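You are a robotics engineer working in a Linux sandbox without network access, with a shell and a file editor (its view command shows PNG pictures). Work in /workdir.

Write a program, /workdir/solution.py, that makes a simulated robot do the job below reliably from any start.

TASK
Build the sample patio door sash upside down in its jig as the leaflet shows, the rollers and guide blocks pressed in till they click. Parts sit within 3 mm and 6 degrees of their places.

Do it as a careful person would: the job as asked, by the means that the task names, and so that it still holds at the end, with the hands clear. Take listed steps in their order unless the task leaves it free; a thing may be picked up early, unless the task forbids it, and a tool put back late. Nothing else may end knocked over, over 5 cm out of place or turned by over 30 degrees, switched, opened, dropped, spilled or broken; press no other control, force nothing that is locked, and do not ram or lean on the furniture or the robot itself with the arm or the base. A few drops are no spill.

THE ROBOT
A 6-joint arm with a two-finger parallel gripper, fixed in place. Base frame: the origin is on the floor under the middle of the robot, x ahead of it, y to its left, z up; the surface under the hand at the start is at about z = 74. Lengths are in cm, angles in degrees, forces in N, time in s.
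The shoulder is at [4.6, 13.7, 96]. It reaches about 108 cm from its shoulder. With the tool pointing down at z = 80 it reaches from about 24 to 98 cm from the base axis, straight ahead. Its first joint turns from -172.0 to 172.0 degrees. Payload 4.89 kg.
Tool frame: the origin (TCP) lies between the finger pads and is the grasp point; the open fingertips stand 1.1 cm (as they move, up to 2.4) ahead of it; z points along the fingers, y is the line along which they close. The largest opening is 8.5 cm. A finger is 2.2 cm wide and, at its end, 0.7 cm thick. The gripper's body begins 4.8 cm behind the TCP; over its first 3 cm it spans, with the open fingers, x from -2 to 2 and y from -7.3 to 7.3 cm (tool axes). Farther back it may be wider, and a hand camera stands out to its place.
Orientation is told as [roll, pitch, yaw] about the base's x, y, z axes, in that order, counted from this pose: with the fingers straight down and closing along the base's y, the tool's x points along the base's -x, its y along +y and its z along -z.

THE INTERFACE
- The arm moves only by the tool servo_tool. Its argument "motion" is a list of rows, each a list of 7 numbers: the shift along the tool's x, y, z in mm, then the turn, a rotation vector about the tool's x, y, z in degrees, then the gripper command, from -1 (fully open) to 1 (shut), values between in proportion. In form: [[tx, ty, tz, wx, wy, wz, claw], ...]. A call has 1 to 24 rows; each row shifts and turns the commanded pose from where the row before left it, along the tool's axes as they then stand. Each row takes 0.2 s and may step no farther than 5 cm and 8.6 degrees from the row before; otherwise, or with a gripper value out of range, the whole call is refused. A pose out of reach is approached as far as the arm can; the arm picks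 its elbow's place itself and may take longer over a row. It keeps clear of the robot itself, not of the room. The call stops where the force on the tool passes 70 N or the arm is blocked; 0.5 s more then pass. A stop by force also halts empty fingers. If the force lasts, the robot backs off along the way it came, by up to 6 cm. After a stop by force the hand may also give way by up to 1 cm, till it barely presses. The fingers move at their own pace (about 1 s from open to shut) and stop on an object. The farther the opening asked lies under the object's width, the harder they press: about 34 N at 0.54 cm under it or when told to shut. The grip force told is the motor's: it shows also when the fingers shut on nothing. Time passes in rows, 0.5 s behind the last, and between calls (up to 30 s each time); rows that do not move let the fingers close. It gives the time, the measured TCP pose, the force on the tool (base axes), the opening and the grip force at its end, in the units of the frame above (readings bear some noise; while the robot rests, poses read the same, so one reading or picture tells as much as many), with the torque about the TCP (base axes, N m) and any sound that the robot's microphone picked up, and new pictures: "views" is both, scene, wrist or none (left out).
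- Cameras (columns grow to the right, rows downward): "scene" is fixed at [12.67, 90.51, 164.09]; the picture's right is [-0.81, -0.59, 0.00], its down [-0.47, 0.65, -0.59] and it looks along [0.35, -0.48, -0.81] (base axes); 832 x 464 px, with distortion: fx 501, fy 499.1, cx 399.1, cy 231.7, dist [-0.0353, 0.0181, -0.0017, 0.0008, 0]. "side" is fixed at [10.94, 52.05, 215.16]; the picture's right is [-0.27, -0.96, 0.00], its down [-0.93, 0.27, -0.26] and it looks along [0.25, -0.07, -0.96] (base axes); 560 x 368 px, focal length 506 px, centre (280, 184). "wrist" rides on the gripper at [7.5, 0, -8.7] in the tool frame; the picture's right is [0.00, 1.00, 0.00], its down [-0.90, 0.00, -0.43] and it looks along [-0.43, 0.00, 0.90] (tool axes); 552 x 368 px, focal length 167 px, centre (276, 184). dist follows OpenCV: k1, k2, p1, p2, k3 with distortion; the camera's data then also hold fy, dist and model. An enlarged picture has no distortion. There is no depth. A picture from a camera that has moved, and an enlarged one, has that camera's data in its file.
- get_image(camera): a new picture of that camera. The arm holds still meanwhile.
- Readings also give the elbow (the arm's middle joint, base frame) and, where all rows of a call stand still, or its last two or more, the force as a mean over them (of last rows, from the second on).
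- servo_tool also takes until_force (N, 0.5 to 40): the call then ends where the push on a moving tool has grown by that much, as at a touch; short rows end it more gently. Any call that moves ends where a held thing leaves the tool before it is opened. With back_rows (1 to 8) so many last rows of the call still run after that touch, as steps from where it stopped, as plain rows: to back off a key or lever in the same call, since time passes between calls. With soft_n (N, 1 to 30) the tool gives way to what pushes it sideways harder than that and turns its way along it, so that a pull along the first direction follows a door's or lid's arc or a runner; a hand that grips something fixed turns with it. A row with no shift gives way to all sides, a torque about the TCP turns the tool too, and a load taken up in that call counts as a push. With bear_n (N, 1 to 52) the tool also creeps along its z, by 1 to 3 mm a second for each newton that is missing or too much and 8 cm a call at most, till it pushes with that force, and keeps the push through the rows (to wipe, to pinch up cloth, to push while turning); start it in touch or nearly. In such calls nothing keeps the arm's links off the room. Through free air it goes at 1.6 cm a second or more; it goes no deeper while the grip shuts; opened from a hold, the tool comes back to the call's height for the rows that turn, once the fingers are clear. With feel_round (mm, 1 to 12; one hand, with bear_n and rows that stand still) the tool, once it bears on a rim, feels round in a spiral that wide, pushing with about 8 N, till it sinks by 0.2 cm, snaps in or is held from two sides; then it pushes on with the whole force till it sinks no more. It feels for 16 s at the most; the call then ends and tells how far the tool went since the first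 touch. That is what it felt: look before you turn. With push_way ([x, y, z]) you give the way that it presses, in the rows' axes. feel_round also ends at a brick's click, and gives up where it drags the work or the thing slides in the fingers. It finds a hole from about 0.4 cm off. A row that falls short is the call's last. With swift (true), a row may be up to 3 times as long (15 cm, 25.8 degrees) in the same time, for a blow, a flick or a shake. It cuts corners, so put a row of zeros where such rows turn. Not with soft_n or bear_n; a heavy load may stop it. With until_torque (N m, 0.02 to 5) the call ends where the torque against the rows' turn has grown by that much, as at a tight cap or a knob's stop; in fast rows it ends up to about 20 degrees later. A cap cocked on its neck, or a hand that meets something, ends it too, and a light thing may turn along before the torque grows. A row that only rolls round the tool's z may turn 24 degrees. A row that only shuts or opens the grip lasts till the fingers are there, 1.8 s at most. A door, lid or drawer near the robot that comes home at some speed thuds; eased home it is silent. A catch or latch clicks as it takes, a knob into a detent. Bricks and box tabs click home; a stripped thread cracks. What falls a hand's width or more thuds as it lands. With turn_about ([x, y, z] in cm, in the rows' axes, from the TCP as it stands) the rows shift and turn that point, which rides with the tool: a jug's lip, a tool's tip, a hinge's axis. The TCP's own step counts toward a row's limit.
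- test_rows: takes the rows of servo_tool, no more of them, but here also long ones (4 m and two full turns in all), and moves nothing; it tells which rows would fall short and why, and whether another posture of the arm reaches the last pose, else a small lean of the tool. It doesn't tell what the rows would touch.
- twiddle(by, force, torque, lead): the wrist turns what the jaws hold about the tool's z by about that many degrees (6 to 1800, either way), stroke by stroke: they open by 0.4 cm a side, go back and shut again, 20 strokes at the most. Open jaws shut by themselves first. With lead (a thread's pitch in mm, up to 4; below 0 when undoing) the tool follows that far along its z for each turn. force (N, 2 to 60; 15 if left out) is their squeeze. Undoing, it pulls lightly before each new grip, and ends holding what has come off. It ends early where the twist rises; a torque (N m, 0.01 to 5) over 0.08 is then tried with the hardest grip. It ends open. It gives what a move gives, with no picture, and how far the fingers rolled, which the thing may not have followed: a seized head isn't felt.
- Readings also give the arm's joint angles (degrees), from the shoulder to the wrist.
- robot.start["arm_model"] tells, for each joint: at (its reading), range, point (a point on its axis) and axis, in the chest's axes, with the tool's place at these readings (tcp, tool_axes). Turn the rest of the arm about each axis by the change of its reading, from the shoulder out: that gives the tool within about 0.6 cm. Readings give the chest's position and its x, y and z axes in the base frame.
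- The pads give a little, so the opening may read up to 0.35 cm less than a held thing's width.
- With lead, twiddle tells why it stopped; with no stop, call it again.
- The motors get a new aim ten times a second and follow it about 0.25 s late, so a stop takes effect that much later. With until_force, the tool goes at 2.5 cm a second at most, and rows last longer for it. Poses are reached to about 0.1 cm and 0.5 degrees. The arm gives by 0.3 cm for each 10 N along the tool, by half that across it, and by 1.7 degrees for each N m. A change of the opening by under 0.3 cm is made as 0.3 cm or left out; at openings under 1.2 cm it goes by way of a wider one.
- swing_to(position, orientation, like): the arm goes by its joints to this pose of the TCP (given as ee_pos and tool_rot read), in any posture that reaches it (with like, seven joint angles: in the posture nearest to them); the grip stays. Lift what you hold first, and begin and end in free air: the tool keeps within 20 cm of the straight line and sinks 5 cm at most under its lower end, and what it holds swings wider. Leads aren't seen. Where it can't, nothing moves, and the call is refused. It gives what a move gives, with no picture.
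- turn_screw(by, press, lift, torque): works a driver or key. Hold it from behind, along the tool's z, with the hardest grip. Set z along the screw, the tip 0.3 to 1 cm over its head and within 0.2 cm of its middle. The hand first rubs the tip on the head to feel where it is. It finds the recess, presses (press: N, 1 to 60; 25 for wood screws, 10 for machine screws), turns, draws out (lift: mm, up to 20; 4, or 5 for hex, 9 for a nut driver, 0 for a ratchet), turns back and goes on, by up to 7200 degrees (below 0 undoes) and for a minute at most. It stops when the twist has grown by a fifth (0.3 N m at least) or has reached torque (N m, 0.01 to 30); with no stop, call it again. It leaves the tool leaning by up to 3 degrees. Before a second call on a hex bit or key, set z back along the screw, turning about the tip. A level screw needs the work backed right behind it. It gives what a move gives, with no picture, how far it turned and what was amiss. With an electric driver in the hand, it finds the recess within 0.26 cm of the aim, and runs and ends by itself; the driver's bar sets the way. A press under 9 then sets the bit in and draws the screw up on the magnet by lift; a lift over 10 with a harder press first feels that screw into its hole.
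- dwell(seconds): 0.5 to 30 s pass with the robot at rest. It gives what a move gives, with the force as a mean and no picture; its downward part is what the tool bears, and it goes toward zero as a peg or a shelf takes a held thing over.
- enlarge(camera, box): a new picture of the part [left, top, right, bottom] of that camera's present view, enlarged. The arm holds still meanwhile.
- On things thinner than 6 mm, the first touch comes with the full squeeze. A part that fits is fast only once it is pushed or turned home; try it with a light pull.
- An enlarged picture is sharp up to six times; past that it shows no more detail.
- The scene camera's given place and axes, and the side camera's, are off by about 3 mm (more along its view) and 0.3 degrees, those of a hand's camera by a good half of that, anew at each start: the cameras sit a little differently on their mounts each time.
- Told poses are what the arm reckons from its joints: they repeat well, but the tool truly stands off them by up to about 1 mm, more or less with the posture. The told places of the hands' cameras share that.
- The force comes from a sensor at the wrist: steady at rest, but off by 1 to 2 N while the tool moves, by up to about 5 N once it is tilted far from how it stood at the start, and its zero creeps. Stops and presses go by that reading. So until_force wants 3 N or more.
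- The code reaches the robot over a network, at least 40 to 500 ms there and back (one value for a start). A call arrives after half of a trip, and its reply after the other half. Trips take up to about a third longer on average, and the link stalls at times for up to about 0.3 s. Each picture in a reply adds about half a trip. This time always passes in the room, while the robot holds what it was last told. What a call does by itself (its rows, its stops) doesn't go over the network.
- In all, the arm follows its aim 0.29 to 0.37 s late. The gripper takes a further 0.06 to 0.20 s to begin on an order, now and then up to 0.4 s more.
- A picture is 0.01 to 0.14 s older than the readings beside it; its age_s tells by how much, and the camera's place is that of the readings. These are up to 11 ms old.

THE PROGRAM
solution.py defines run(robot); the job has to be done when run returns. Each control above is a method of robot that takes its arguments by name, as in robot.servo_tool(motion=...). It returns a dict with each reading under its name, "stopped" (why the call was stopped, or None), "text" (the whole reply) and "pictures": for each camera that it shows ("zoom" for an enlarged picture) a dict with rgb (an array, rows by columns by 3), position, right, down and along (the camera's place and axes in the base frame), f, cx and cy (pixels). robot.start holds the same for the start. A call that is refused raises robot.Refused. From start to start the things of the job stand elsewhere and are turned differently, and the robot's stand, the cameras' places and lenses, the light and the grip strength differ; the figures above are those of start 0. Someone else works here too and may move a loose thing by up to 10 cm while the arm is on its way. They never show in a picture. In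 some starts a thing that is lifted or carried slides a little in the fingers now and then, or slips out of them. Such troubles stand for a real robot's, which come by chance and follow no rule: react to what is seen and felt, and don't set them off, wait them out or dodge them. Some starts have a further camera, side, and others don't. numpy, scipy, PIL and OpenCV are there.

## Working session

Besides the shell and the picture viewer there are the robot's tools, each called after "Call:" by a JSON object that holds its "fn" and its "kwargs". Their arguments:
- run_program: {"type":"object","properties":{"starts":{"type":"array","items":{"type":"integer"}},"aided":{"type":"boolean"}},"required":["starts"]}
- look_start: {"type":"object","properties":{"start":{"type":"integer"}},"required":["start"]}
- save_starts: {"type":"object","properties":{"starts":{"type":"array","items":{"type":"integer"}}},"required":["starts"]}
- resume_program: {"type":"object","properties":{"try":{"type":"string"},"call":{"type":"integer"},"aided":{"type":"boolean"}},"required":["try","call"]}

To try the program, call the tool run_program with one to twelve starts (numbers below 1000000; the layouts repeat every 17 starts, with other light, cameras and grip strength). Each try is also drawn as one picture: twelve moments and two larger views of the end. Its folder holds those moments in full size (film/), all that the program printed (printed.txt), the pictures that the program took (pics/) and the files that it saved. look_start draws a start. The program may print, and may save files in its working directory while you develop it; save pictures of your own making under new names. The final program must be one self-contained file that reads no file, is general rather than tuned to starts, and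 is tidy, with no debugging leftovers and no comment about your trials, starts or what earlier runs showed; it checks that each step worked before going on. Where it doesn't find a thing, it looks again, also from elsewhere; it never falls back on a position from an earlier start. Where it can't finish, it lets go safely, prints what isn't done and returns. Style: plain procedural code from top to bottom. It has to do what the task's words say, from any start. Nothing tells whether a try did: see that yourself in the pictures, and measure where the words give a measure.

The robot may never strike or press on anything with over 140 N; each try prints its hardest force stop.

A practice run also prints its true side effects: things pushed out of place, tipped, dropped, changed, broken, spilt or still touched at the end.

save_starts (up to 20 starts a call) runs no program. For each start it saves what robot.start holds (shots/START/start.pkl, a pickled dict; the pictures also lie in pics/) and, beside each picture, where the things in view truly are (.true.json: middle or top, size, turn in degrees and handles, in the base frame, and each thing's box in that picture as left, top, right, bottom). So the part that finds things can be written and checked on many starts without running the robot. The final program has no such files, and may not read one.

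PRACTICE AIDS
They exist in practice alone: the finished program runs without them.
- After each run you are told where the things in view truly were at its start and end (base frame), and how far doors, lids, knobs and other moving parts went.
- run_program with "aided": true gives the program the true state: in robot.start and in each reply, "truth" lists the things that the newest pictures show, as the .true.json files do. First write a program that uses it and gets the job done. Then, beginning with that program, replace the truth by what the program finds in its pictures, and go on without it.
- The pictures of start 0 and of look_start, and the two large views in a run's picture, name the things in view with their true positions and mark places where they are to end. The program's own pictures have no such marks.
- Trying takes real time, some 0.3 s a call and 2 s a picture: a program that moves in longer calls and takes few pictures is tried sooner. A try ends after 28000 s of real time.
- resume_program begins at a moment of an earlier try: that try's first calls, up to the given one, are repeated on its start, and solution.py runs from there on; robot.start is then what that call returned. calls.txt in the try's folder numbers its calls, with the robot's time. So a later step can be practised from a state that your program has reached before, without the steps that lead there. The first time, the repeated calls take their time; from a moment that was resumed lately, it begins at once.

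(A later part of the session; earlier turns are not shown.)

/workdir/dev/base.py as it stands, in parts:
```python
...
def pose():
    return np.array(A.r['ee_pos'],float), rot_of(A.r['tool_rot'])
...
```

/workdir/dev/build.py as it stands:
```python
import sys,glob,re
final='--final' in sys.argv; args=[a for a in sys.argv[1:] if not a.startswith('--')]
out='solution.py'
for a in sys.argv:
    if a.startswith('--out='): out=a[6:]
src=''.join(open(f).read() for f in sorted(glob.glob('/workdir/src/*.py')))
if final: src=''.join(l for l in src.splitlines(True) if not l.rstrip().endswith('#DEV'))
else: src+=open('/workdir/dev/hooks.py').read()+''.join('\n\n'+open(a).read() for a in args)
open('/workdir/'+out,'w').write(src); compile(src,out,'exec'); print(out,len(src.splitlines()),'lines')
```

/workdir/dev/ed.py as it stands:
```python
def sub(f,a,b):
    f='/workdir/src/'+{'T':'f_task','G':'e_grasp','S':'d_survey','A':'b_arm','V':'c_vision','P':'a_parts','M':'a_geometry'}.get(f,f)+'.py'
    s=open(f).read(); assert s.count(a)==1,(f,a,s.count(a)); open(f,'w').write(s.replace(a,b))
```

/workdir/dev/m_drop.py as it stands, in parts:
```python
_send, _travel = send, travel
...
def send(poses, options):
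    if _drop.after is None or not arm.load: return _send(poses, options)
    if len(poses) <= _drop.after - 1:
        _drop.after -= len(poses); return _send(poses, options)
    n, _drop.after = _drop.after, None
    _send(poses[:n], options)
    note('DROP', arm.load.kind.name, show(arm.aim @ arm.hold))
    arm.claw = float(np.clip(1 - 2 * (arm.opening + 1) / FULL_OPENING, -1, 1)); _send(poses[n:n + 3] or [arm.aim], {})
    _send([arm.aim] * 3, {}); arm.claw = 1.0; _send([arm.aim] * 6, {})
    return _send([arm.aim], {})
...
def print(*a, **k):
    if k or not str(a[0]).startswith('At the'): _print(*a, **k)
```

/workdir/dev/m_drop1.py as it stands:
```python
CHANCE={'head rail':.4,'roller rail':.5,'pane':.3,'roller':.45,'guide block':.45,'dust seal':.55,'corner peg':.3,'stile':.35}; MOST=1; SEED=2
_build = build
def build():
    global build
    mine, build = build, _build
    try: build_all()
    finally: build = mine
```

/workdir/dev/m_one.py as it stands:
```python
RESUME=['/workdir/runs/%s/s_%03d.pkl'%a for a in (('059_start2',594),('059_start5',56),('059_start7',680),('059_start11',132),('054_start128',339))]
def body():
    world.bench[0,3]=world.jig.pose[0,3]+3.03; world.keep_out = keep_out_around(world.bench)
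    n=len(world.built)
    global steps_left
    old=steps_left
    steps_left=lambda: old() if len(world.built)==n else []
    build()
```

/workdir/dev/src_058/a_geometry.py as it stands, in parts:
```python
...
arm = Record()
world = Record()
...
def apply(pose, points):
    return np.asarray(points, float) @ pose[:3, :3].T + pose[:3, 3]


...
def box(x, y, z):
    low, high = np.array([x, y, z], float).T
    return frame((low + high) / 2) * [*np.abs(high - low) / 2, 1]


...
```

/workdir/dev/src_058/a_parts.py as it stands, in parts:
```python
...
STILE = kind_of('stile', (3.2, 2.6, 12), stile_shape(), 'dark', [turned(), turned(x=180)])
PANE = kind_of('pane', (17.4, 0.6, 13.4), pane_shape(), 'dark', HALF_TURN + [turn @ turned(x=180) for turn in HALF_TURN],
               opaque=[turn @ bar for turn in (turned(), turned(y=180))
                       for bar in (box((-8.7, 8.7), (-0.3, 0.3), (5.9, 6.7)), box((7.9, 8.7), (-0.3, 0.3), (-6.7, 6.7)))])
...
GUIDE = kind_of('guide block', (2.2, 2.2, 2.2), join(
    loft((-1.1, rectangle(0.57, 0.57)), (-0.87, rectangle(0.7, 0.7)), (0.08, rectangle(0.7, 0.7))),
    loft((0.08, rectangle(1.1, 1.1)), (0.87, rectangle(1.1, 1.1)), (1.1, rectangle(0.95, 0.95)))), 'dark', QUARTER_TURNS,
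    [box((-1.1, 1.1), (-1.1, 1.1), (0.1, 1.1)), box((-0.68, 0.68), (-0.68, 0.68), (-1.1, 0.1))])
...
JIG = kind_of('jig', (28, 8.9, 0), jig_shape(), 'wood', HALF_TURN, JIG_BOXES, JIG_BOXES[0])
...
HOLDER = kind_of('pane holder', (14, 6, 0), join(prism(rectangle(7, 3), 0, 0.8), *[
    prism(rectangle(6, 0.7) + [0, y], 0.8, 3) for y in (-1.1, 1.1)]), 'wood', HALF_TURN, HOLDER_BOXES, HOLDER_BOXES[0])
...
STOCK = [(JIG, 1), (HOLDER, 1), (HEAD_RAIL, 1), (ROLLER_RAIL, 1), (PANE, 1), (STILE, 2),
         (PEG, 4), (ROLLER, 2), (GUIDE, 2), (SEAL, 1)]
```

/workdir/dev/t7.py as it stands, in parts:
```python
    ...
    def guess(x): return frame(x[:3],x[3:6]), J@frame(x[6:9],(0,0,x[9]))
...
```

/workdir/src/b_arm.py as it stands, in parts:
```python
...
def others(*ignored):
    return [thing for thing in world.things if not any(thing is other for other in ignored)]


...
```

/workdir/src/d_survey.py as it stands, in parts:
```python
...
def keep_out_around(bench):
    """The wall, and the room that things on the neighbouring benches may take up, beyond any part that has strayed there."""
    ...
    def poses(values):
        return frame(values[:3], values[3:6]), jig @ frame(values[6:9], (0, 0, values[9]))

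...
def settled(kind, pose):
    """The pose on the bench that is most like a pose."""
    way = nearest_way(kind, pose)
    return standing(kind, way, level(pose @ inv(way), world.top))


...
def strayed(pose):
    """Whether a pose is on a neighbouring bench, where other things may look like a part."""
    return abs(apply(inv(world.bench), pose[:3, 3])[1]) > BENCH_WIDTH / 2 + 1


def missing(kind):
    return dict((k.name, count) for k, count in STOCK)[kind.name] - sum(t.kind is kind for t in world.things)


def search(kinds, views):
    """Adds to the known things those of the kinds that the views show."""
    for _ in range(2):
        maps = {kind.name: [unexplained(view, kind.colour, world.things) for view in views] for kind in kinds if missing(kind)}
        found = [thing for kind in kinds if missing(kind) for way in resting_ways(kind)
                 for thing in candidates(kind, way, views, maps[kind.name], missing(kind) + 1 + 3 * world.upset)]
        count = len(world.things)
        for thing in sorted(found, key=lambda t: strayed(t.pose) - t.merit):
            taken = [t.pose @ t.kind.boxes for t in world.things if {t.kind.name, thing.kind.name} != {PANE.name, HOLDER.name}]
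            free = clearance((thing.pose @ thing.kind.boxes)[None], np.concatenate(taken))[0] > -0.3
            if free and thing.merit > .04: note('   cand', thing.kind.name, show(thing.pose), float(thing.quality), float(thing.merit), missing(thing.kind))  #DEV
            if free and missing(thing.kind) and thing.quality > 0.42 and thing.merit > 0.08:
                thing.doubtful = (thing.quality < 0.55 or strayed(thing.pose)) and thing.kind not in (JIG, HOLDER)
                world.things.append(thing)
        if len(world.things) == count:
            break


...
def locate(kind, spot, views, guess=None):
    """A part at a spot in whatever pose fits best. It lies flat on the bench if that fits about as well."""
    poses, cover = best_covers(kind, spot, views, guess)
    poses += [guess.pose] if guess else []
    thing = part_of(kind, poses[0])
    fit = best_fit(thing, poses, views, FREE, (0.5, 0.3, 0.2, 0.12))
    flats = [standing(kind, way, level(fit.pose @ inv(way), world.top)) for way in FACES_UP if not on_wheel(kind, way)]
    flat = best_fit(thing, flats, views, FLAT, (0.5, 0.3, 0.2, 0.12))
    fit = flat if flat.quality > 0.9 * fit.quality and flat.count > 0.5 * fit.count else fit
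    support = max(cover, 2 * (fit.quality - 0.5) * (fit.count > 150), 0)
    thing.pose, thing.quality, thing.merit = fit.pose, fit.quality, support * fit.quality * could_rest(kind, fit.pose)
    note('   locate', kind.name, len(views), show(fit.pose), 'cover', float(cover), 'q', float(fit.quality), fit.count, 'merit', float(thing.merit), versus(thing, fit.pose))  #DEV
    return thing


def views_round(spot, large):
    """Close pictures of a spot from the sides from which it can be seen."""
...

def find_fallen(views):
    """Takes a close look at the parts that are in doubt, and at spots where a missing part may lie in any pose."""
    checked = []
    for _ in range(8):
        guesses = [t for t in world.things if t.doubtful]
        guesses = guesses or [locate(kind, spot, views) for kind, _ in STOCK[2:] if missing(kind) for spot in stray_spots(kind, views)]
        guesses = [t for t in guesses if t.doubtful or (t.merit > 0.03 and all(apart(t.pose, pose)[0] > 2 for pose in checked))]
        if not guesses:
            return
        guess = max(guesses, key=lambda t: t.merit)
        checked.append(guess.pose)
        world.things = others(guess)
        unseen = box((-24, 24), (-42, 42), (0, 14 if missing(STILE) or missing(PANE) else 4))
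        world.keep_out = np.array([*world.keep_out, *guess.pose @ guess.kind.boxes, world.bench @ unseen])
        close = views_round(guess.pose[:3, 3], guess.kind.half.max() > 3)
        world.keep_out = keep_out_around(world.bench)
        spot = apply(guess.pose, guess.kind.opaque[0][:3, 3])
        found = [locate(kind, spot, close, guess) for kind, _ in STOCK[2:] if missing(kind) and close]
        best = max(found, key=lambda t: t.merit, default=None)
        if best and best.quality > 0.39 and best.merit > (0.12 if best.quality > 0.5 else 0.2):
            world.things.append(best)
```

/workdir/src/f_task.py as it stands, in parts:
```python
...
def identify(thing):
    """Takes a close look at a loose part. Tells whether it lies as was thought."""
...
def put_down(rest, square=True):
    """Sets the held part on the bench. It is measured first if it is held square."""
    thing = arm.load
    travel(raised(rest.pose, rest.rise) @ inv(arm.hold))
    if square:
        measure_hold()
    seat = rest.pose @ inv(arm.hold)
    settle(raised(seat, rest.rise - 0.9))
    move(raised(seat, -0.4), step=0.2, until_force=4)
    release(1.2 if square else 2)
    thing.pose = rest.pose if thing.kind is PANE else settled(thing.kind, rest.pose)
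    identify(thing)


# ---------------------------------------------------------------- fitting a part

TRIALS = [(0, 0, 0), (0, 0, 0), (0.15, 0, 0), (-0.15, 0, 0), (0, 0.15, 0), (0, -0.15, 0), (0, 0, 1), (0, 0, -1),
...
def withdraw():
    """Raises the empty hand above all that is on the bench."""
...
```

```bash
cd /workdir; grep -v "servo\|cand" runs/060_start2/o.txt | head -70 | cut -c1-200; echo; grep -v "servo" runs/064_start128/o.txt | head -24 | cut -c1-200; echo; grep -v servo runs/063_start11/o.txt | grep "guide\|survey" | cut -c1-200
```

```text
[6] STEP second guide block guide block 26.58 pick [54.93  3.45 77.59] [-180.    30.  -155.5] place [58.46  8.89 76.98] [180. -45. -60.] 1.36 0.00 False
[6] look guide block [55.95  3.89 75.04] [180.   -0.  -64.7] [ 40.  -9. -14.  -2. -14.   7.] 0.68 105 shift [0.04 0.82] ERR [ 0.15  0.09 -0.06] yaw -64.7/25.0 tilt 0.0/180
[6]   alt 0.66 0.66 [0. 0.] ERR [ 0.06  0.09 -0.15] yaw 30.0/120.0 tilt 74.8/105
[6] hold guide block [-0.01 -0.01  0.  ] [0. 0. 0.] 0.66 85 ERR [ 0.06  0.09 -0.15] yaw 30.0/120.0 tilt 74.8/105 prior ERR [ 0.06  0.09 -0.15] ya
[6] look guide block [59.48  7.13 75.04] [-90.   0.  30.] [ -6.  10. -12.  -8.  -9.  -6.] 0.42 87 shift [  0.15 180.  ] ERR [ 0.48 -0.57  0.04] yaw 30.0/-60.0 tilt 90.0/68
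[6] DUMP 616 second guide block
[7] STEP second guide block guide block 10.07 pick [58.38  9.04 76.75] [-180.  -45.  -60.] place [61.74 42.51 97.05] [-180.    45.  -179.7] 2.20 0.00 True
[7] look guide block [59.45  7.1  75.04] [-90.    0.   29.8] [  9.  -8. -11.  -6. -13.  -9.] 0.40 91 shift [0.04 0.19] ERR [ 0.45 -0.6   0.04] yaw 29.8/-60.0 tilt 90.0/68
[8]   alt 0.24 0.24 [0. 0.] ERR [-0.    0.03 -0.77] yaw -89.7/0.0 tilt 0.2/158
[8] hold guide block [ 0.06  0.   -0.  ] [-0.  0. -0.] 0.24 77 ERR [-0.    0.03 -0.77] yaw -89.7/0.0 tilt 0.2/158 prior ERR [ 0.05  0.03 -0.72] ya
[8] base roller rail [ 0.05 -0.07  0.  ] 0.04 0.86 167 ERR [ 0.06  0.05 -0.06] yaw 90.3/-90.0 tilt 0.0/0
[8] ENTRY second guide block 0.47
[8] MISS 0.73 short 0.60
[8] placed second guide block [-0.02  0.01  0.05] [-0.04  0.04  0.05] 0.29 78 ERR [ 0.53  0.04 -1.21] yaw 90.4/0.0 tilt 0.1/180
[8] PRESS second guide block 7 1.17 [63.45 42.52 97.76] [180.    0.   90.3]
[8] TROUBLE the second guide block is not at its seat
[8] DUMP 641 second guide block upset
[9] lean [0.05 0.13] [ 351.26  -88.65   -8.42 -253.86  -21.78] ERR [ 0.02  0.12 -0.01] yaw 90.3/-90.0 tilt 0.1/0
[9]    refit guide block 0.28 ERR [ 0.51 -0.1  -1.21] yaw 87.4/0.0 tilt 0.1/180
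[12]    locate guide block 8 [65.35 38.01 76.23] [-158.1   23.6    7.2] cover 0.14 q 0.36 82 merit 0.05 ERR [  2.45  -4.49 -19.27] yaw 7.2/0.0 tilt 31.8/180
[13]    locate guide block 8 [65.99 27.05 76.05] [178.8  14.5 177. ] cover 0.16 q 0.25 110 merit 0.04 ERR [  2.49   4.45 -18.25] yaw 177.0/-90.0 tilt 14.5/0
[14]    locate guide block 8 [88.7  37.41 75.04] [   0.     0.  -141.2] cover 0.10 q 0.22 30 merit 0.02 ERR [ 25.8   -5.09 -20.46] yaw -141.2/0.0 tilt 0.0/180
[15]    locate guide block 6 [64.86 38.98 75.04] [ 90.    0.  141.1] cover 0.43 q 0.37 79 merit 0.00 ERR [  1.96  -3.52 -20.46] yaw 141.1/0.0 tilt 90.0/180
[17]    locate guide block 8 [65.35 38.01 76.23] [-158.1   23.6    7.2] cover 0.14 q 0.36 82 merit 0.05 ERR [  2.45  -4.49 -19.27] yaw 7.2/0.0 tilt 31.8/180
[18]    locate guide block 8 [65.99 27.05 76.05] [178.8  14.5 177. ] cover 0.16 q 0.25 110 merit 0.04 ERR [  2.49   4.45 -18.25] yaw 177.0/-90.0 tilt 14.5/0
[19]    locate guide block 8 [88.7  37.41 75.04] [   0.     0.  -141.2] cover 0.10 q 0.22 30 merit 0.02 ERR [ 25.8   -5.09 -20.46] yaw -141.2/0.0 tilt 0.0/180
[21]    locate guide block 6 [65.58 25.8  75.04] [180.    0.   90.5] cover 0.46 q 0.33 152 merit 0.00 ERR [  2.08   3.2  -19.26] yaw 90.5/-90.0 tilt 0.0/0
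[23]    locate guide block 8 [65.35 38.01 76.23] [-158.1   23.6    7.2] cover 0.14 q 0.36 82 merit 0.05 ERR [  2.45  -4.49 -19.27] yaw 7.2/0.0 tilt 31.8/180
[24]    locate guide block 8 [65.99 27.05 76.05] [178.8  14.5 177. ] cover 0.16 q 0.25 110 merit 0.04 ERR [  2.49   4.45 -18.25] yaw 177.0/-90.0 tilt 14.5/0
[25]    locate guide block 8 [88.7  37.41 75.04] [   0.     0.  -141.2] cover 0.10 q 0.22 30 merit 0.02 ERR [ 25.8   -5.09 -20.46] yaw -141.2/0.0 tilt 0.0/180
[25] survey: missing ['guide block'] []
[25] in place? second guide block [0.01 0.01 0.79] [ 0.09  0.04 -0.  ] 0.32 82 ERR [ 0.56  0.04 -0.47] yaw 90.3/0.0 tilt 0.1/180
[25] DUMP 688 second guide block
[25] TROUBLE no guide block was found
[25] DUMP 688 second guide block upset
[26] lean [0.05 0.12] [ 361.17  -97.58  -11.9  -174.44  -59.68] ERR [ 0.02  0.12 -0.01] yaw 90.3/-90.0 tilt 0.1/0
[30]    locate guide block 8 [65.17 38.89 75.04] [-88.2  90.    0. ] cover 0.16 q 0.46 26 merit 0.00 ERR [  2.27  -3.61 -20.46] yaw -102.2/0.0 tilt 90.0/180
[31]    locate guide block 8 [88.94 37.49 74.83] [  8.3 -46.6 155.5] cover 0.19 q 0.25 53 merit 0.05 ERR [ 26.04  -5.01 -20.67] yaw 155.5/0.0 tilt 47.1/180
[32]    locate guide block 8 [88.71 37.51 75.2 ] [-153.2   -3.2  112.2] cover 0.19 q 0.20 52 merit 0.04 ERR [ 25.81  -4.99 -20.3 ] yaw 112.2/0.0 tilt 27.0/180
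[33]    locate guide block 6 [89.03 37.68 74.35] [ 21.  -47.5 152.5] cover -0.06 q 0.19 155 merit 0.00 ERR [ 26.13  -4.82 -21.15] yaw 152.5/0.0 tilt 50.9/180
[35]    locate guide block 8 [65.17 38.89 75.04] [-88.2  90.    0. ] cover 0.16 q 0.46 26 merit 0.00 ERR [  2.27  -3.61 -20.46] yaw -102.2/0.0 tilt 90.0/180
[36]    locate guide block 8 [88.94 37.49 74.83] [  8.3 -46.6 155.5] cover 0.19 q 0.25 53 merit 0.05 ERR [ 26.04  -5.01 -20.67] yaw 155.5/0.0 tilt 47.1/180
[37]    locate guide block 8 [88.71 37.51 75.2 ] [-153.2   -3.2  112.2] cover 0.19 q 0.20 52 merit 0.04 ERR [ 25.81  -4.99 -20.3 ] yaw 112.2/0.0 tilt 27.0/180
[37] survey: missing ['guide block'] []
[37] in place? second guide block [0.01 0.02 0.78] [ 0.12  0.   -0.  ] 0.30 82 ERR [ 0.56  0.04 -0.48] yaw 90.3/0.0 tilt 0.1/180
[37] DUMP 721 second guide block
[37] TROUBLE no guide block was found
[37] DUMP 721 second guide block upset
[38] lean [0.04 0.12] [ 349.18  -75.11  -46.14 -177.06 -102.9 ] ERR [ 0.02  0.12 -0.02] yaw 90.3/-90.0 tilt 0.1/0
[41]    locate guide block 8 [65.09 39.05 75.04] [80.5 90.   0. ] cover 0.10 q 0.66 19 merit 0.00 ERR [  2.19  -3.45 -20.46] yaw -109.4/0.0 tilt 90.0/180
[42]    locate guide block 8 [65.72 26.66 75.42] [ 45.1  45.  -22.1] cover 0.07 q 0.26 78 merit 0.00 ERR [  2.22   4.06 -18.88] yaw -22.1/-90.0 tilt 60.1/0
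[43]    locate guide block 8 [65.28 37.46 76.68] [ 128.   -11.7 -168.6] cover 0.09 q 0.36 78 merit 0.03 ERR [  2.38  -5.04 -18.82] yaw -168.6/0.0 tilt 52.9/180
[45]    locate guide block 6 [65.3  39.32 75.04] [-108.3   90.     0. ] cover 0.42 q 0.38 98 merit 0.00 ERR [  2.4   -3.18 -20.46] yaw 108.3/0.0 tilt 90.0/180
[46]    locate guide block 8 [65.09 39.05 75.04] [80.5 90.   0. ] cover 0.10 q 0.66 19 merit 0.00 ERR [  2.19  -3.45 -20.46] yaw -109.4/0.0 tilt 90.0/180
[47]    locate guide block 8 [65.72 26.66 75.42] [ 45.1  45.  -22.1] cover 0.07 q 0.26 78 merit 0.00 ERR [  2.22   4.06 -18.88] yaw -22.1/-90.0 tilt 60.1/0
[48]    locate guide block 8 [65.28 37.46 76.68] [ 128.   -11.7 -168.6] cover 0.09 q 0.36 78 merit 0.03 ERR [  2.38  -5.04 -18.82] yaw -168.6/0.0 tilt 52.9/180
[48] survey: missing ['guide block'] []
[48] in place? second guide block [0.01 0.02 0.77] [0.09 0.03 0.  ] 0.29 82 ERR [ 0.56  0.05 -0.49] yaw 90.3/0.0 tilt 0.1/180
[48] DUMP 754 second guide block
[48] TROUBLE no guide block was found
[48] DUMP 754 second guide block upset
[49] lean [0.04 0.  ] [ 354.89 -122.23  -11.59 -199.17  -31.72] ERR [ 0.02  0.12 -0.02] yaw 90.3/-90.0 tilt 0.0/0
[53]    locate guide block 8 [64.94 38.32 75.04] [90.   0.  69.2] cover 0.15 q 0.42 35 merit 0.06 ERR [  2.04  -4.18 -20.46] yaw 69.2/0.0 tilt 90.0/180
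[54]    locate guide block 8 [66.   27.19 76.13] [164.9  -1.2  90.1] cover 0.16 q 0.28 113 merit 0.05 ERR [  2.5    4.59 -18.17] yaw 90.1/-90.0 tilt 15.1/0
[55]    locate guide block 8 [88.17 35.65 75.29] [ -69.8   49.4 -172.9] cover 0.12 q 0.27 37 merit 0.03 ERR [ 25.27  -6.85 -20.21] yaw -172.9/0.0 tilt 77.0/180
[56]    locate guide block 5 [65.18 39.44 75.04] [ 0.   0.  89.6] cover 0.56 q 0.42 96 merit 0.00 ERR [  2.28  -3.06 -20.46] yaw 89.6/0.0 tilt 0.0/180
[57]    locate guide block 8 [64.94 38.32 75.04] [90.   0.  69.2] cover 0.15 q 0.42 35 merit 0.06 ERR [  2.04  -4.18 -20.46] yaw 69.2/0.0 tilt 90.0/180
[58]    locate guide block 8 [66.   27.19 76.13] [164.9  -1.2  90.1] cover 0.16 q 0.28 113 merit 0.05 ERR [  2.5    4.59 -18.17] yaw 90.1/-90.0 tilt 15.1/0
[59]    locate guide block 8 [88.17 35.65 75.29] [ -69.8   49.4 -172.9] cover 0.12 q 0.27 37 merit 0.03 ERR [ 25.27  -6.85 -20.21] yaw -172.9/0.0 tilt 77.0/180
[61]    locate guide block 6 [65.49 26.02 75.19] [-172.9   30.4   98.8] cover 0.44 q 0.31 203 merit 0.00 ERR [  1.99   3.42 -19.11] yaw 98.8/-90.0 tilt 31.1/0

[11] lean [0.06 0.29] [ 362.34  -76.05  -35.95 -163.37  -35.98] ERR [ 0.04 -0.13 -0.01] yaw 89.8/-90.0 tilt 0.3/0
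[12]    cand dust seal [62.95 80.32 75.14] [180.    0.  167.7] 0.35 0.06 1
[12]    cand dust seal [75.84 -7.1  74.64] [ 90.    0.  101.6] 0.67 0.22 1
[12]    cand dust seal [71.17 -8.61 75.74] [-92.6  90.    0. ] 0.41 0.07 0
[12]    cand dust seal [70.68 88.14 75.14] [  0.    0.  163.8] 0.39 0.07 0
[12]    cand dust seal [65.92 87.88 75.14] [ 0.   0.  10.6] 0.33 0.05 0
[12]    cand dust seal [66.05 81.34 74.64] [ 90.    0.  138.2] 0.32 0.05 0
[12]    cand dust seal [63.24 81.15 74.64] [-90.   0. 142.] 0.31 0.05 0
[12]    cand dust seal [56.11 81.33 74.64] [90.   0.  36.6] 0.31 0.05 0
[14]    locate dust seal 5 [75.8  -7.04 74.71] [ 89.8  -0.5 101.3] cover -0.07 q 0.55 393 merit 0.06 ERR [-0.1  -0.04  0.01] yaw 101.3/-79.0 tilt 89.8/90
[14]    locate dust seal 8 [88.44 78.5  75.95] [  82.2  -35.9 -160.9] cover 0.02 q 0.61 17 merit 0.01 ERR [12.54 85.5   1.25] yaw -160.9/-79.0 tilt 83.7/90
[15]    locate dust seal 8 [83.96 77.67 79.42] [-100.1  -35.7 -158.8] cover 0.01 q 0.67 24 merit 0.00 ERR [ 8.06 84.67  4.72] yaw -158.8/-79.0 tilt 81.8/90
[16]    locate dust seal 8 [89.82 -1.87 74.64] [90.   0.  93.1] cover 0.05 q 0.27 53 merit 0.01 ERR [13.92  5.13 -0.06] yaw 93.1/-79.0 tilt 90.0/90
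[16] survey: missing ['dust seal'] []
[16] in place? dust seal [-0.02 -0.    0.26] [-0.08 -0.04 -0.03] 0.30 70 ERR [-12.29  44.46  19.9 ] yaw 89.7/-79.0 tilt 0.1/90
[16] DUMP 372 dust seal
[16] TROUBLE no dust seal was found
[16] DUMP 372 dust seal upset
[17] lean [0.05 0.27] [ 377.14  -87.53   -8.3  -170.14  -20.23] ERR [ 0.02 -0.13 -0.01] yaw 89.8/-90.0 tilt 0.3/0
[19]    cand dust seal [75.82 -7.09 74.64] [ 90.   0. 102.] 0.68 0.21 1
[19]    cand dust seal [71.03 -8.48 75.74] [-90.6  90.    0. ] 0.39 0.06 0
[19]    cand dust seal [66.02 87.91 75.14] [0. 0. 9.] 0.33 0.06 0
[19]    cand dust seal [66.59 81.24 74.64] [-90.    0.  139.3] 0.34 0.05 0
[19]    cand dust seal [63.15 81.16 74.64] [-90.   0. 143.] 0.32 0.05 0

[9]    refit guide block 0.15 ERR [ 2.7  -1.09 -0.03] yaw -3.9/-18.0 tilt 0.0/90
[14]    cand guide block [59.01 21.4  75.07] [ 90.    0.  141.1] 0.52 0.10 1
[14]    cand guide block [56.8  91.86 75.07] [  0.    0.  100.9] 0.62 0.15 0
[14]    cand guide block [56.64 91.67 75.07] [43.5 90.   0. ] 0.57 0.13 0
[14]    cand guide block [77.05 92.9  75.07] [   0.     0.  -152.7] 0.47 0.10 0
[14]    cand guide block [76.85 92.78 75.07] [  0.    0.  119.5] 0.46 0.09 0
[14]    cand guide block [63.41 89.59 75.07] [  90.     0.  -165.1] 0.43 0.06 0
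[14]    cand guide block [73.31 91.83 75.07] [ 90.    0.  113.7] 0.44 0.06 0
[14]    cand guide block [63.14 89.5  75.07] [68.3 90.   0. ] 0.40 0.05 0
[14]    cand guide block [73.39 92.45 75.07] [154.4  90.    0. ] 0.41 0.05 0
[17]    locate guide block 5 [59.31 21.42 75.07] [-18.1 -90.    0. ] cover 1.12 q 0.74 346 merit 0.83 ERR [-0.09  0.02 -0.03] yaw -18.1/-18.0 tilt 90.0/90
[23] survey: missing [] []
```

```bash
cd /workdir; python3 - <<'E'
import glob,re,numpy as np
print('close looks with q>0.45')
for f in sorted(glob.glob('runs/0[456]*/o.txt')):
    seen=set()
    for l in open(f):
        m=re.search(r'locate (.*?) (\d) \[.*cover (\S+) q (\S+) (\d+) merit (\S+) ERR \[(.*?)\]',l)
        if m and int(m[2])<7 and int(m[5])>150:
            e=np.linalg.norm(list(map(float,m[7].split()))); q=float(m[4])
            key=(m[1],e>1)
            if key in seen: continue
            if (e>1 and q>0.42) or (e<1 and q<0.6): seen.add(key); print(f.split('/')[1],m[1],'cover',m[3],'q',q,m[5],'merit',m[6],'err %.1f'%e)
print('hold qualities')
import collections
H=collections.defaultdict(list)
for f in sorted(glob.glob('runs/0[45]*/o.txt')):
    for l in open(f):
        m=re.search(r'\] hold (.*?) \[.*?\] \[.*?\] (\S+) (\d+) ERR \[(.*?)\]',l)
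        if m: H[m[1]].append((float(m[2]),np.linalg.norm(list(map(float,m[4].split()))),f.split('/')[1]))
for k,v in H.items():
    v.sort(); print(k,len(v),[(a,round(float(b),1),c) for a,b,c in v[:7]])
E
```

```text
close looks with q>0.45
054_start125 roller cover 0.32 q 0.4 422 merit 0.13 err 0.4
055_start125 roller cover 0.30 q 0.39 407 merit 0.12 err 0.4
059_start11 dust seal cover 0.32 q 0.76 299 merit 0.39 err 38.7
064_start128 dust seal cover -0.07 q 0.55 393 merit 0.06 err 0.1
hold qualities
roller 116 [(0.49, 0.2, '054_start127'), (0.59, 0.2, '055_start125'), (0.63, 0.1, '040_start77'), (0.63, 0.3, '059_start2'), (0.63, 0.3, '059_start0'), (0.63, 0.5, '041_start83'), (0.64, 0.4, '041_start87')]
head rail 64 [(0.61, 11.1, '059_start8'), (0.62, 0.1, '059_start7'), (0.65, 0.1, '054_start121'), (0.65, 7.2, '059_start8'), (0.66, 0.1, '043_start8'), (0.66, 0.1, '041_start83'), (0.66, 0.1, '043_start7')]
corner peg 210 [(0.63, 0.1, '042_start95'), (0.63, 0.2, '041_start84'), (0.64, 0.2, '054_start125'), (0.65, 0.0, '042_start104'), (0.66, 0.1, '041_start89'), (0.66, 0.2, '043_start1'), (0.67, 0.1, '054_start120')]
stile 114 [(0.7, 0.1, '059_start2'), (0.74, 0.1, '059_start10'), (0.74, 0.1, '054_start118'), (0.75, 0.1, '042_start100'), (0.75, 0.1, '054_start122'), (0.75, 0.1, '042_start101'), (0.76, 0.1, '042_start104')]
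pane 104 [(0.6, 0.2, '054_start127'), (0.61, 0.2, '054_start118'), (0.62, 0.1, '054_start121'), (0.62, 0.1, '054_start127'), (0.62, 0.1, '049_start7'), (0.64, 0.1, '054_start121'), (0.66, 0.1, '041_start91')]
roller rail 47 [(0.6, 0.1, '059_start7'), (0.69, 0.1, '041_start81'), (0.69, 0.1, '042_start102'), (0.7, 0.1, '042_start96'), (0.71, 0.1, '054_start125'), (0.72, 0.1, '042_start97'), (0.72, 0.1, '042_start98')]
guide block 93 [(0.27, 0.2, '059_start11'), (0.42, 0.3, '041_start88'), (0.43, 0.1, '059_start1'), (0.44, 0.1, '059_start1'), (0.44, 0.1, '059_start2'), (0.44, 0.2, '054_start121'), (0.48, 0.1, '059_start2')]
dust seal 47 [(0.04, 16.1, '059_start0'), (0.04, 30.7, '059_start0'), (0.38, 0.1, '042_start102'), (0.42, 0.2, '041_start90'), (0.46, 0.2, '042_start94'), (0.47, 0.1, '054_start126'), (0.47, 0.2, '041_start88')]
```

```bash
cd /workdir; python3 - <<'E'
exec(open('/workdir/dev/ed.py').read())
sub('S',"2 * (fit.quality - 0.5) * (fit.count > 150)","4 * (fit.quality - 0.44) * (fit.count > 150)")
sub('S','''def find_fallen(views):''','''def examine(guess):
    """Looks closely from several sides at where a part is thought to be, and notes what is found there."""
    world.things = others(guess)
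    unseen = box((-24, 24), (-42, 42), (0, 14 if missing(STILE) or missing(PANE) else 4))
    world.keep_out = np.array([*world.keep_out, *guess.pose @ guess.kind.boxes, world.bench @ unseen])
    close = views_round(guess.pose[:3, 3], guess.kind.half.max() > 3)
    world.keep_out = keep_out_around(world.bench)
    spot = apply(guess.pose, guess.kind.opaque[0][:3, 3])
    found = [locate(kind, spot, close, guess) for kind, _ in STOCK[2:] if missing(kind) and close]
    best = max(found, key=lambda t: t.merit, default=None)
    if best and best.quality > 0.39 and best.merit > (0.12 if best.quality > 0.5 else 0.2):
        world.things.append(best)


def find_fallen(views):''')
s=open('/workdir/src/d_survey.py').read()
i=s.index("        checked.append(guess.pose)\n")+len("        checked.append(guess.pose)\n")
open('/workdir/src/d_survey.py','w').write(s[:i]+"        examine(guess)\n")
sub('S',"thing.doubtful = (thing.quality < 0.55 or strayed(thing.pose)) and thing.kind not in (JIG, HOLDER)",
"thing.doubtful = (thing.quality < 0.55 or strayed(thing.pose) or may_lean(thing)) and thing.kind not in (JIG, HOLDER)")
sub('S','''def missing(kind):''','''def may_lean(thing):
    """A guide block on its side may lie level or lean on its stem."""
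    return thing.kind is GUIDE and abs(thing.pose[2, 2]) < 0.9


def missing(kind):''')
sub('T',"""    thing.pose = rest.pose if thing.kind is PANE else settled(thing.kind, rest.pose)
    identify(thing)""","""    thing.pose = rest.pose
    if may_lean(thing):
        withdraw()
        examine(thing)
    else:
        identify(thing)""")
E
sed -i "s/^RESUME=.*/RESUME=['\/workdir\/runs\/%s\/s_%03d.pkl'%a for a in (('059_start2',594),('054_start128',339))]/" dev/m_one.py; python3 dev/build.py dev/m_res.py dev/m_one.py; tail -32 src/d_survey.py
```

```text
solution.py 2085 lines
    eyes = [spot + (32 if large else 24) * turned(z=yaw)[:3, :3] @ unit(np.array([0.7, 0, 1])) for yaw in range(0, 360, 45)]
    eyes = [eye for eye in eyes if not hidden(spot[None] + [0, 0, 0.5], eye, solids)[0]]
    eyes = [spot + [0, 0, 30]] + eyes[::2 if len(eyes) > 5 else 1]
    return with_colours([look_from(eye, spot, 0, 1.8 if large else 3) for eye in eyes])


def examine(guess):
    """Looks closely from several sides at where a part is thought to be, and notes what is found there."""
    world.things = others(guess)
    unseen = box((-24, 24), (-42, 42), (0, 14 if missing(STILE) or missing(PANE) else 4))
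    world.keep_out = np.array([*world.keep_out, *guess.pose @ guess.kind.boxes, world.bench @ unseen])
    close = views_round(guess.pose[:3, 3], guess.kind.half.max() > 3)
    world.keep_out = keep_out_around(world.bench)
    spot = apply(guess.pose, guess.kind.opaque[0][:3, 3])
    found = [locate(kind, spot, close, guess) for kind, _ in STOCK[2:] if missing(kind) and close]
    best = max(found, key=lambda t: t.merit, default=None)
    if best and best.quality > 0.39 and best.merit > (0.12 if best.quality > 0.5 else 0.2):
        world.things.append(best)


def find_fallen(views):
    """Takes a close look at the parts that are in doubt, and at spots where a missing part may lie in any pose."""
    checked = []
    for _ in range(8):
        guesses = [t for t in world.things if t.doubtful]
        guesses = guesses or [locate(kind, spot, views) for kind, _ in STOCK[2:] if missing(kind) for spot in stray_spots(kind, views)]
        guesses = [t for t in guesses if t.doubtful or (t.merit > 0.03 and all(apart(t.pose, pose)[0] > 2 for pose in checked))]
        if not guesses:
            return
        guess = max(guesses, key=lambda t: t.merit)
        checked.append(guess.pose)
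        examine(guess)
```

Call:
{"fn": "resume_program", "kwargs": {"try": "059_start2", "call": 594, "aided": true}}

```text
start 2: the program ran to its end; ended at 1305 s after 63 calls; force stops 0; side effects: ss roller0 was dropped, not set down; ss roller1 was dropped, not set down; ss sill was dropped, not set down; picture: runs/065_start2/film.png
truly, at the start (base frame, cm): head rail middle [49.1, 61.5, 75.6], turned -95.0 degrees; corner peg middle [55.2, 72.3, 76.5], turned 9.0 degrees; corner peg middle [54.3, 58.7, 76.5], turned 31.0 degrees; corner peg middle [63.0, 56.3, 76.5], turned 113.0 degrees; corner peg middle [72.2, 71.6, 76.5], turned -40.0 degrees; sash stile middle [53.8, 13.1, 80.0], turned -12.0 degrees; sash stile middle [71.7, 31.4, 80.0], turned -172.0 degrees; acrylic pane middle [70.4, 60.0, 81.5], turned -80.0 degrees; roller rail middle [51.9, 32.7, 76.2], turned -81.0 degrees; dust seal middle [59.1, -5.5, 75.2], turned -7.0 degrees; sash roller middle [79.4, 5.3, 74.7], turned 124.0 degrees; guide block middle [59.1, 3.0, 75.1], turned -162.0 degrees; sash roller middle [72.8, 25.7, 74.7], turned 7.0 degrees; guide block middle [74.1, 16.1, 75.1], turned -135.0 degrees
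truly, at the end (base frame, cm): head rail middle [63.5, 32.5, 76.4], turned 90.0 degrees; sash stile middle [63.5, 42.4, 84.0], turned -90.0 degrees; sash stile middle [63.5, 22.6, 84.0], turned 90.0 degrees; acrylic pane middle [63.5, 32.6, 83.9], turned -90.0 degrees; roller rail middle [63.5, 32.5, 92.2], turned -90.0 degrees; dust seal middle [59.1, -5.5, 75.2], turned -7.0 degrees; sash roller middle [63.5, 38.0, 93.9], turned 90.0 degrees; guide block middle [63.4, 42.4, 94.3], turned 1.0 degrees; sash roller middle [63.5, 27.0, 93.9], turned 90.0 degrees; guide block middle [63.5, 22.6, 94.3], turned -90.0 degrees; leaflet middle [82.9, 52.5, 88.7], turned -90.0 degrees; pane holder middle [70.8, 60.0, 75.5], turned -80.0 degrees
left ['dust seal']
```

Call:
{"fn": "resume_program", "kwargs": {"try": "054_start128", "call": 339, "aided": true}}

```text
start 128: the program ran to its end; ended at 874 s after 112 calls; force stops 0; side effects: none; picture: runs/066_start128/film.png
truly, at the start (base frame, cm): head rail middle [48.4, 43.7, 75.6], turned 90.0 degrees; corner peg middle [58.9, 60.5, 76.5], turned -52.0 degrees; corner peg middle [55.2, 70.6, 76.5], turned 152.0 degrees; corner peg middle [49.4, 74.1, 76.5], turned 155.0 degrees; corner peg middle [54.2, 63.8, 76.5], turned 54.0 degrees; sash stile middle [69.4, 22.1, 80.0], turned -55.0 degrees; sash stile middle [66.3, 10.9, 80.0], turned -177.0 degrees; acrylic pane middle [66.0, 64.1, 81.5], turned -97.0 degrees; roller rail middle [53.6, 40.1, 76.2], turned -88.0 degrees; dust seal middle [76.6, 8.0, 75.2], turned -166.0 degrees; sash roller middle [56.0, 18.3, 74.7], turned -135.0 degrees; guide block middle [74.1, 14.4, 75.1], turned 105.0 degrees; sash roller middle [78.1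, 26.3, 74.7], turned -130.0 degrees; guide block middle [53.7, 11.2, 75.1], turned 37.0 degrees
truly, at the end (base frame, cm): head rail middle [63.5, 37.6, 76.4], turned 90.0 degrees; sash stile middle [63.6, 47.4, 84.0], turned -90.0 degrees; sash stile middle [63.6, 27.6, 84.0], turned 91.0 degrees; acrylic pane middle [63.5, 37.6, 83.9], turned -90.0 degrees; roller rail middle [63.6, 37.6, 92.2], turned -90.0 degrees; dust seal middle [63.6, 37.6, 94.4], turned 90.0 degrees; sash roller middle [63.6, 32.1, 93.9], turned 89.0 degrees; guide block middle [63.6, 27.7, 94.3], turned 90.0 degrees; sash roller middle [63.6, 43.1, 93.9], turned 90.0 degrees; guide block middle [63.7, 47.5, 94.3], turned 90.0 degrees; leaflet middle [81.7, 55.8, 88.7], turned -92.0 degrees; pane holder middle [66.3, 64.1, 75.5], turned -97.0 degrees
At the dust seal: no dust seal was found.
left []
```

```bash
cd /workdir; for s in 2 7 11 0 1 3 4 8 10; do echo "== $s"; grep -A2 "DROP" runs/059_start$s/o.txt | grep -v "^--" | awk '/DROP/{printf "%s | ", substr($0,1,62); next} {match($0,/w[0-9.]+ .*/); printf "%s | ", substr($0,RSTART,48); n++; if(n%2==0) print ""}'; done; grep -v servo runs/066_start128/o.txt | grep -v cand | head -12 | cut -c1-180
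```

```text
== 2
[21] DROP head rail [57.34 49.89 82.61] [ 0.  -0.6 87.9] | w3.56   | w3.56   | 
[50] DROP corner peg [61.08 45.67 97.44] [-0.  -0.  90.1] | w2.6  heard: thud, thud | w2.6   | 
[54] DROP roller rail [55.87 29.61 96.05] [ 0.   0.  92.2] | w3.64  heard: thud | w3.64   | 
[73] DROP roller [ 60.82  20.79 101.19] [-0.  -0.  90.3] | w1.92  heard: thud, thud | w1.92   | 
[100] DROP roller [74.87 10.69 91.2 ] [ 79.5  14.  121.8] | w6.0  heard: thud | w6.0   | 
[108] DROP guide block [59.3   5.06 86.1 ] [ -0.    0.  108.2] | w3.2  heard: thud | w3.2   | 
== 7
[24] DROP head rail [56.93 47.99 82.64] [ 0.   0.  91.5] | w3.64   | w3.64   | 
[56] DROP corner peg [61.84 48.19 94.03] [ 7.4 -2.  91.5] | w2.55  heard: thud | w2.55   | 
[59] DROP roller rail [55.77 28.09 96.23] [-0.  0. 91.] | w3.57  heard: thud | w3.57   | 
[90] DROP roller [46.62 19.75 81.91] [-18.7  15.8  32.1] | w5.98   | w5.98   | 
[113] DROP guide block [74.93 10.63 93.51] [  0.    0.  138.8] | w3.16  heard: thud | w3.16   | 
[126] DROP dust seal [64.44  6.03 78.29] [ -0.    0.  164.6] | w2.21   | w2.21   | 
== 11
[23] DROP head rail [54.   70.61 96.07] [ 0.   0.  89.4] | w3.64  heard: thud | w3.64   | 
[42] DROP stile [67.61 30.47 89.46] [ 0.   0.  89.8] | w3.64   | w3.64   | 
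[61] DROP stile [76.56 26.52 87.65] [180.   -0.  -99.8] | w4.24  heard: thud | w4.24   | 
[111] DROP roller [82.08 36.23 96.47] [ 70.5   7.1 103.6] | w6.0  heard: thud | w6.0   | 
[141] DROP guide block [66.33 11.46 76.62] [180.   -0.   28.9] | w2.84   | w2.84   | 
[154] DROP dust seal [ 69.94  33.29 101.51] [-0.1  0.  59.2] | w2.4  heard: thud | w2.4   | 
== 0
[27] DROP roller [77.71 30.8  77.16] [-90.   -0.   89.9] | w5.71   | w5.71   | 
[41] DROP corner peg [52.73 32.58 95.99] [-0.  -0.  89.4] | w2.59  heard: thud | w2.59   | 
[54] DROP corner peg [58.04 17.89 89.59] [ 90.   -0.  119.6] | w2.59  heard: thud | w2.59   | 
[78] DROP dust seal [53.01 18.65 99.1 ] [ -0.    0.  116.8] | w1.0   | w1.0   | 
== 1
[28] DROP head rail [47.32 64.95 94.58] [-0.   0.  82.2] | w3.64  heard: thud | w3.64   | 
[87] DROP stile [51.3  48.7  83.66] [180.   -0.   62.7] | w3.64   | w3.64   | 
[93] DROP pane [58.12 55.55 99.69] [-0.   0.2 90.1] | w1.6   | w1.6   | 
[136] DROP roller [66.03 28.33 93.09] [45.7  3.6 86.8] | w6.04  heard: thud | w6.04   | 
[146] DROP roller [68.08 22.4  78.63] [90.   0.  70.8] | w6.04   | w6.04   | 
[153] DROP guide block [ 57.97  54.55 101.66] [-0.   0.  90.1] | w3.2  heard: thud | w3.2   | 
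[159] DROP dust seal [52.58 23.48 99.1 ] [  0.  -0. 102.] | w2.2  heard: thud | w2.2   | 
== 3
[39] DROP roller [78.42  9.25 89.44] [ 47.3 -22.2  58.3] | w6.04  heard: thud | w6.04   | 
== 4
[25] DROP stile [62.11 46.25 89.83] [  0.  -0. -90.] | w3.65   | w3.65   | 
[49] DROP roller [67.13  9.49 76.21] [-90.   -0.   31.1] | w6.0   | w6.0   | 
== 8
[20] DROP head rail [70.25 43.7  83.46] [-0.   0.  89.8] | w3.63   | w3.63   | 
[57] DROP corner peg [65.44 45.77 83.44] [ 0.  -0.  10.3] | w2.61   | w2.61   | 
[70] DROP stile [80.47 23.57 86.45] [  0.   -0.  125.5] | w3.63   | w3.63   | 
[88] DROP pane [73.97 62.23 85.85] [-2.4 -0.  81.2] | w1.6   | w1.6   | 
[105] DROP roller rail [62.23 33.85 82.14] [-0.  -0.  78.4] | w3.63   | w3.63   | 
[122] DROP dust seal [61.91 26.2  86.53] [-64.5 -63.9  30.7] | w3.35  heard: thud | w3.35   | 
== 10
[33] DROP head rail [65.92 41.07 83.  ] [-0.  -0.  90.1] | w3.55   | w3.55   | 
[59] DROP corner peg [64.88 51.91 83.56] [-0.   0.   4.2] | w2.59   | w2.59   | 
[64] DROP stile [62.2   5.09 84.47] [  0.   -0.  154.9] | w3.65   | w3.65   | 
[77] DROP corner peg [62.51 53.92 90.41] [ 0.   0.  80.3] | w2.57  heard: thud | w2.59   | 
[114] DROP dust seal [80.04 13.69 85.04] [ -0.1   0.  130.4] | w2.21  heard: thud | w2.21   | 
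[5] lean [0.05 0.34] [ 372.24  -75.88  -35.91 -162.98  -36.94] ERR [ 0.04 -0.13 -0.01] yaw 89.8/-90.0 tilt 0.3/0
[7]    locate dust seal 5 [75.84 -7.03 74.64] [ 90.    0.  101.6] cover -0.07 q 0.49 393 merit 0.10 ERR [-0.06 -0.03 -0.06] yaw 101.6/-79.0 tilt 90.0/90
[8]    locate dust seal 8 [89.94 -2.4  74.64] [123.5  -1.8  92.6] cover 0.05 q 0.36 44 merit 0.02 ERR [14.04  4.6  -0.06] yaw 92.6/-79.0 tilt 56.6/90
[9]    locate dust seal 8 [88.16 78.74 76.12] [-72.4  33.9  36.8] cover 0.01 q 0.61 17 merit 0.01 ERR [12.26 85.74  1.42] yaw 36.8/-79.0 tilt 75.5/90
[10]    locate dust seal 8 [84.6  78.37 74.64] [ -90.     0.  -164.1] cover 0.01 q 0.54 33 merit 0.00 ERR [ 8.7  85.37 -0.06] yaw -164.1/-79.0 tilt 90.0/90
[10] survey: missing ['dust seal'] []
[10] in place? dust seal [-0.03 -0.    0.26] [-0.07 -0.02 -0.01] 0.30 70 ERR [-12.3   44.46  19.9 ] yaw 89.8/-79.0 tilt 0.1/90
[10] DUMP 372 dust seal
[10] TROUBLE no dust seal was found
[10] DUMP 372 dust seal upset
[10] lean [0.05 0.21] [ 376.88  -84.12  -23.86 -169.21  -27.95] ERR [ 0.03 -0.13 -0.01] yaw 89.8/-90.0 tilt 0.2/0
[13]    locate dust seal 5 [75.83 -7.05 74.64] [ 90.   0. 101.] cover -0.07 q 0.51 386 merit 0.14 ERR [-0.07 -0.05 -0.06] yaw 101.0/-79.0 tilt 90.0/90
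```

```bash
cd /workdir; cp -r src dev/src_066; python3 - <<'E'
s=open('/workdir/dev/m_drop.py').read()
s=s.replace("    _send(poses[:n], options)\n","    back = _send(poses[:n], options)\n    if arm.stopped: return back\n")
open('/workdir/dev/m_drop.py','w').write(s)
E
sed -i 's/SEED=2/SEED=3/' dev/m_drop1.py; python3 dev/build.py dev/m_drop.py dev/m_drop1.py
```

```text
solution.py 2109 lines
```

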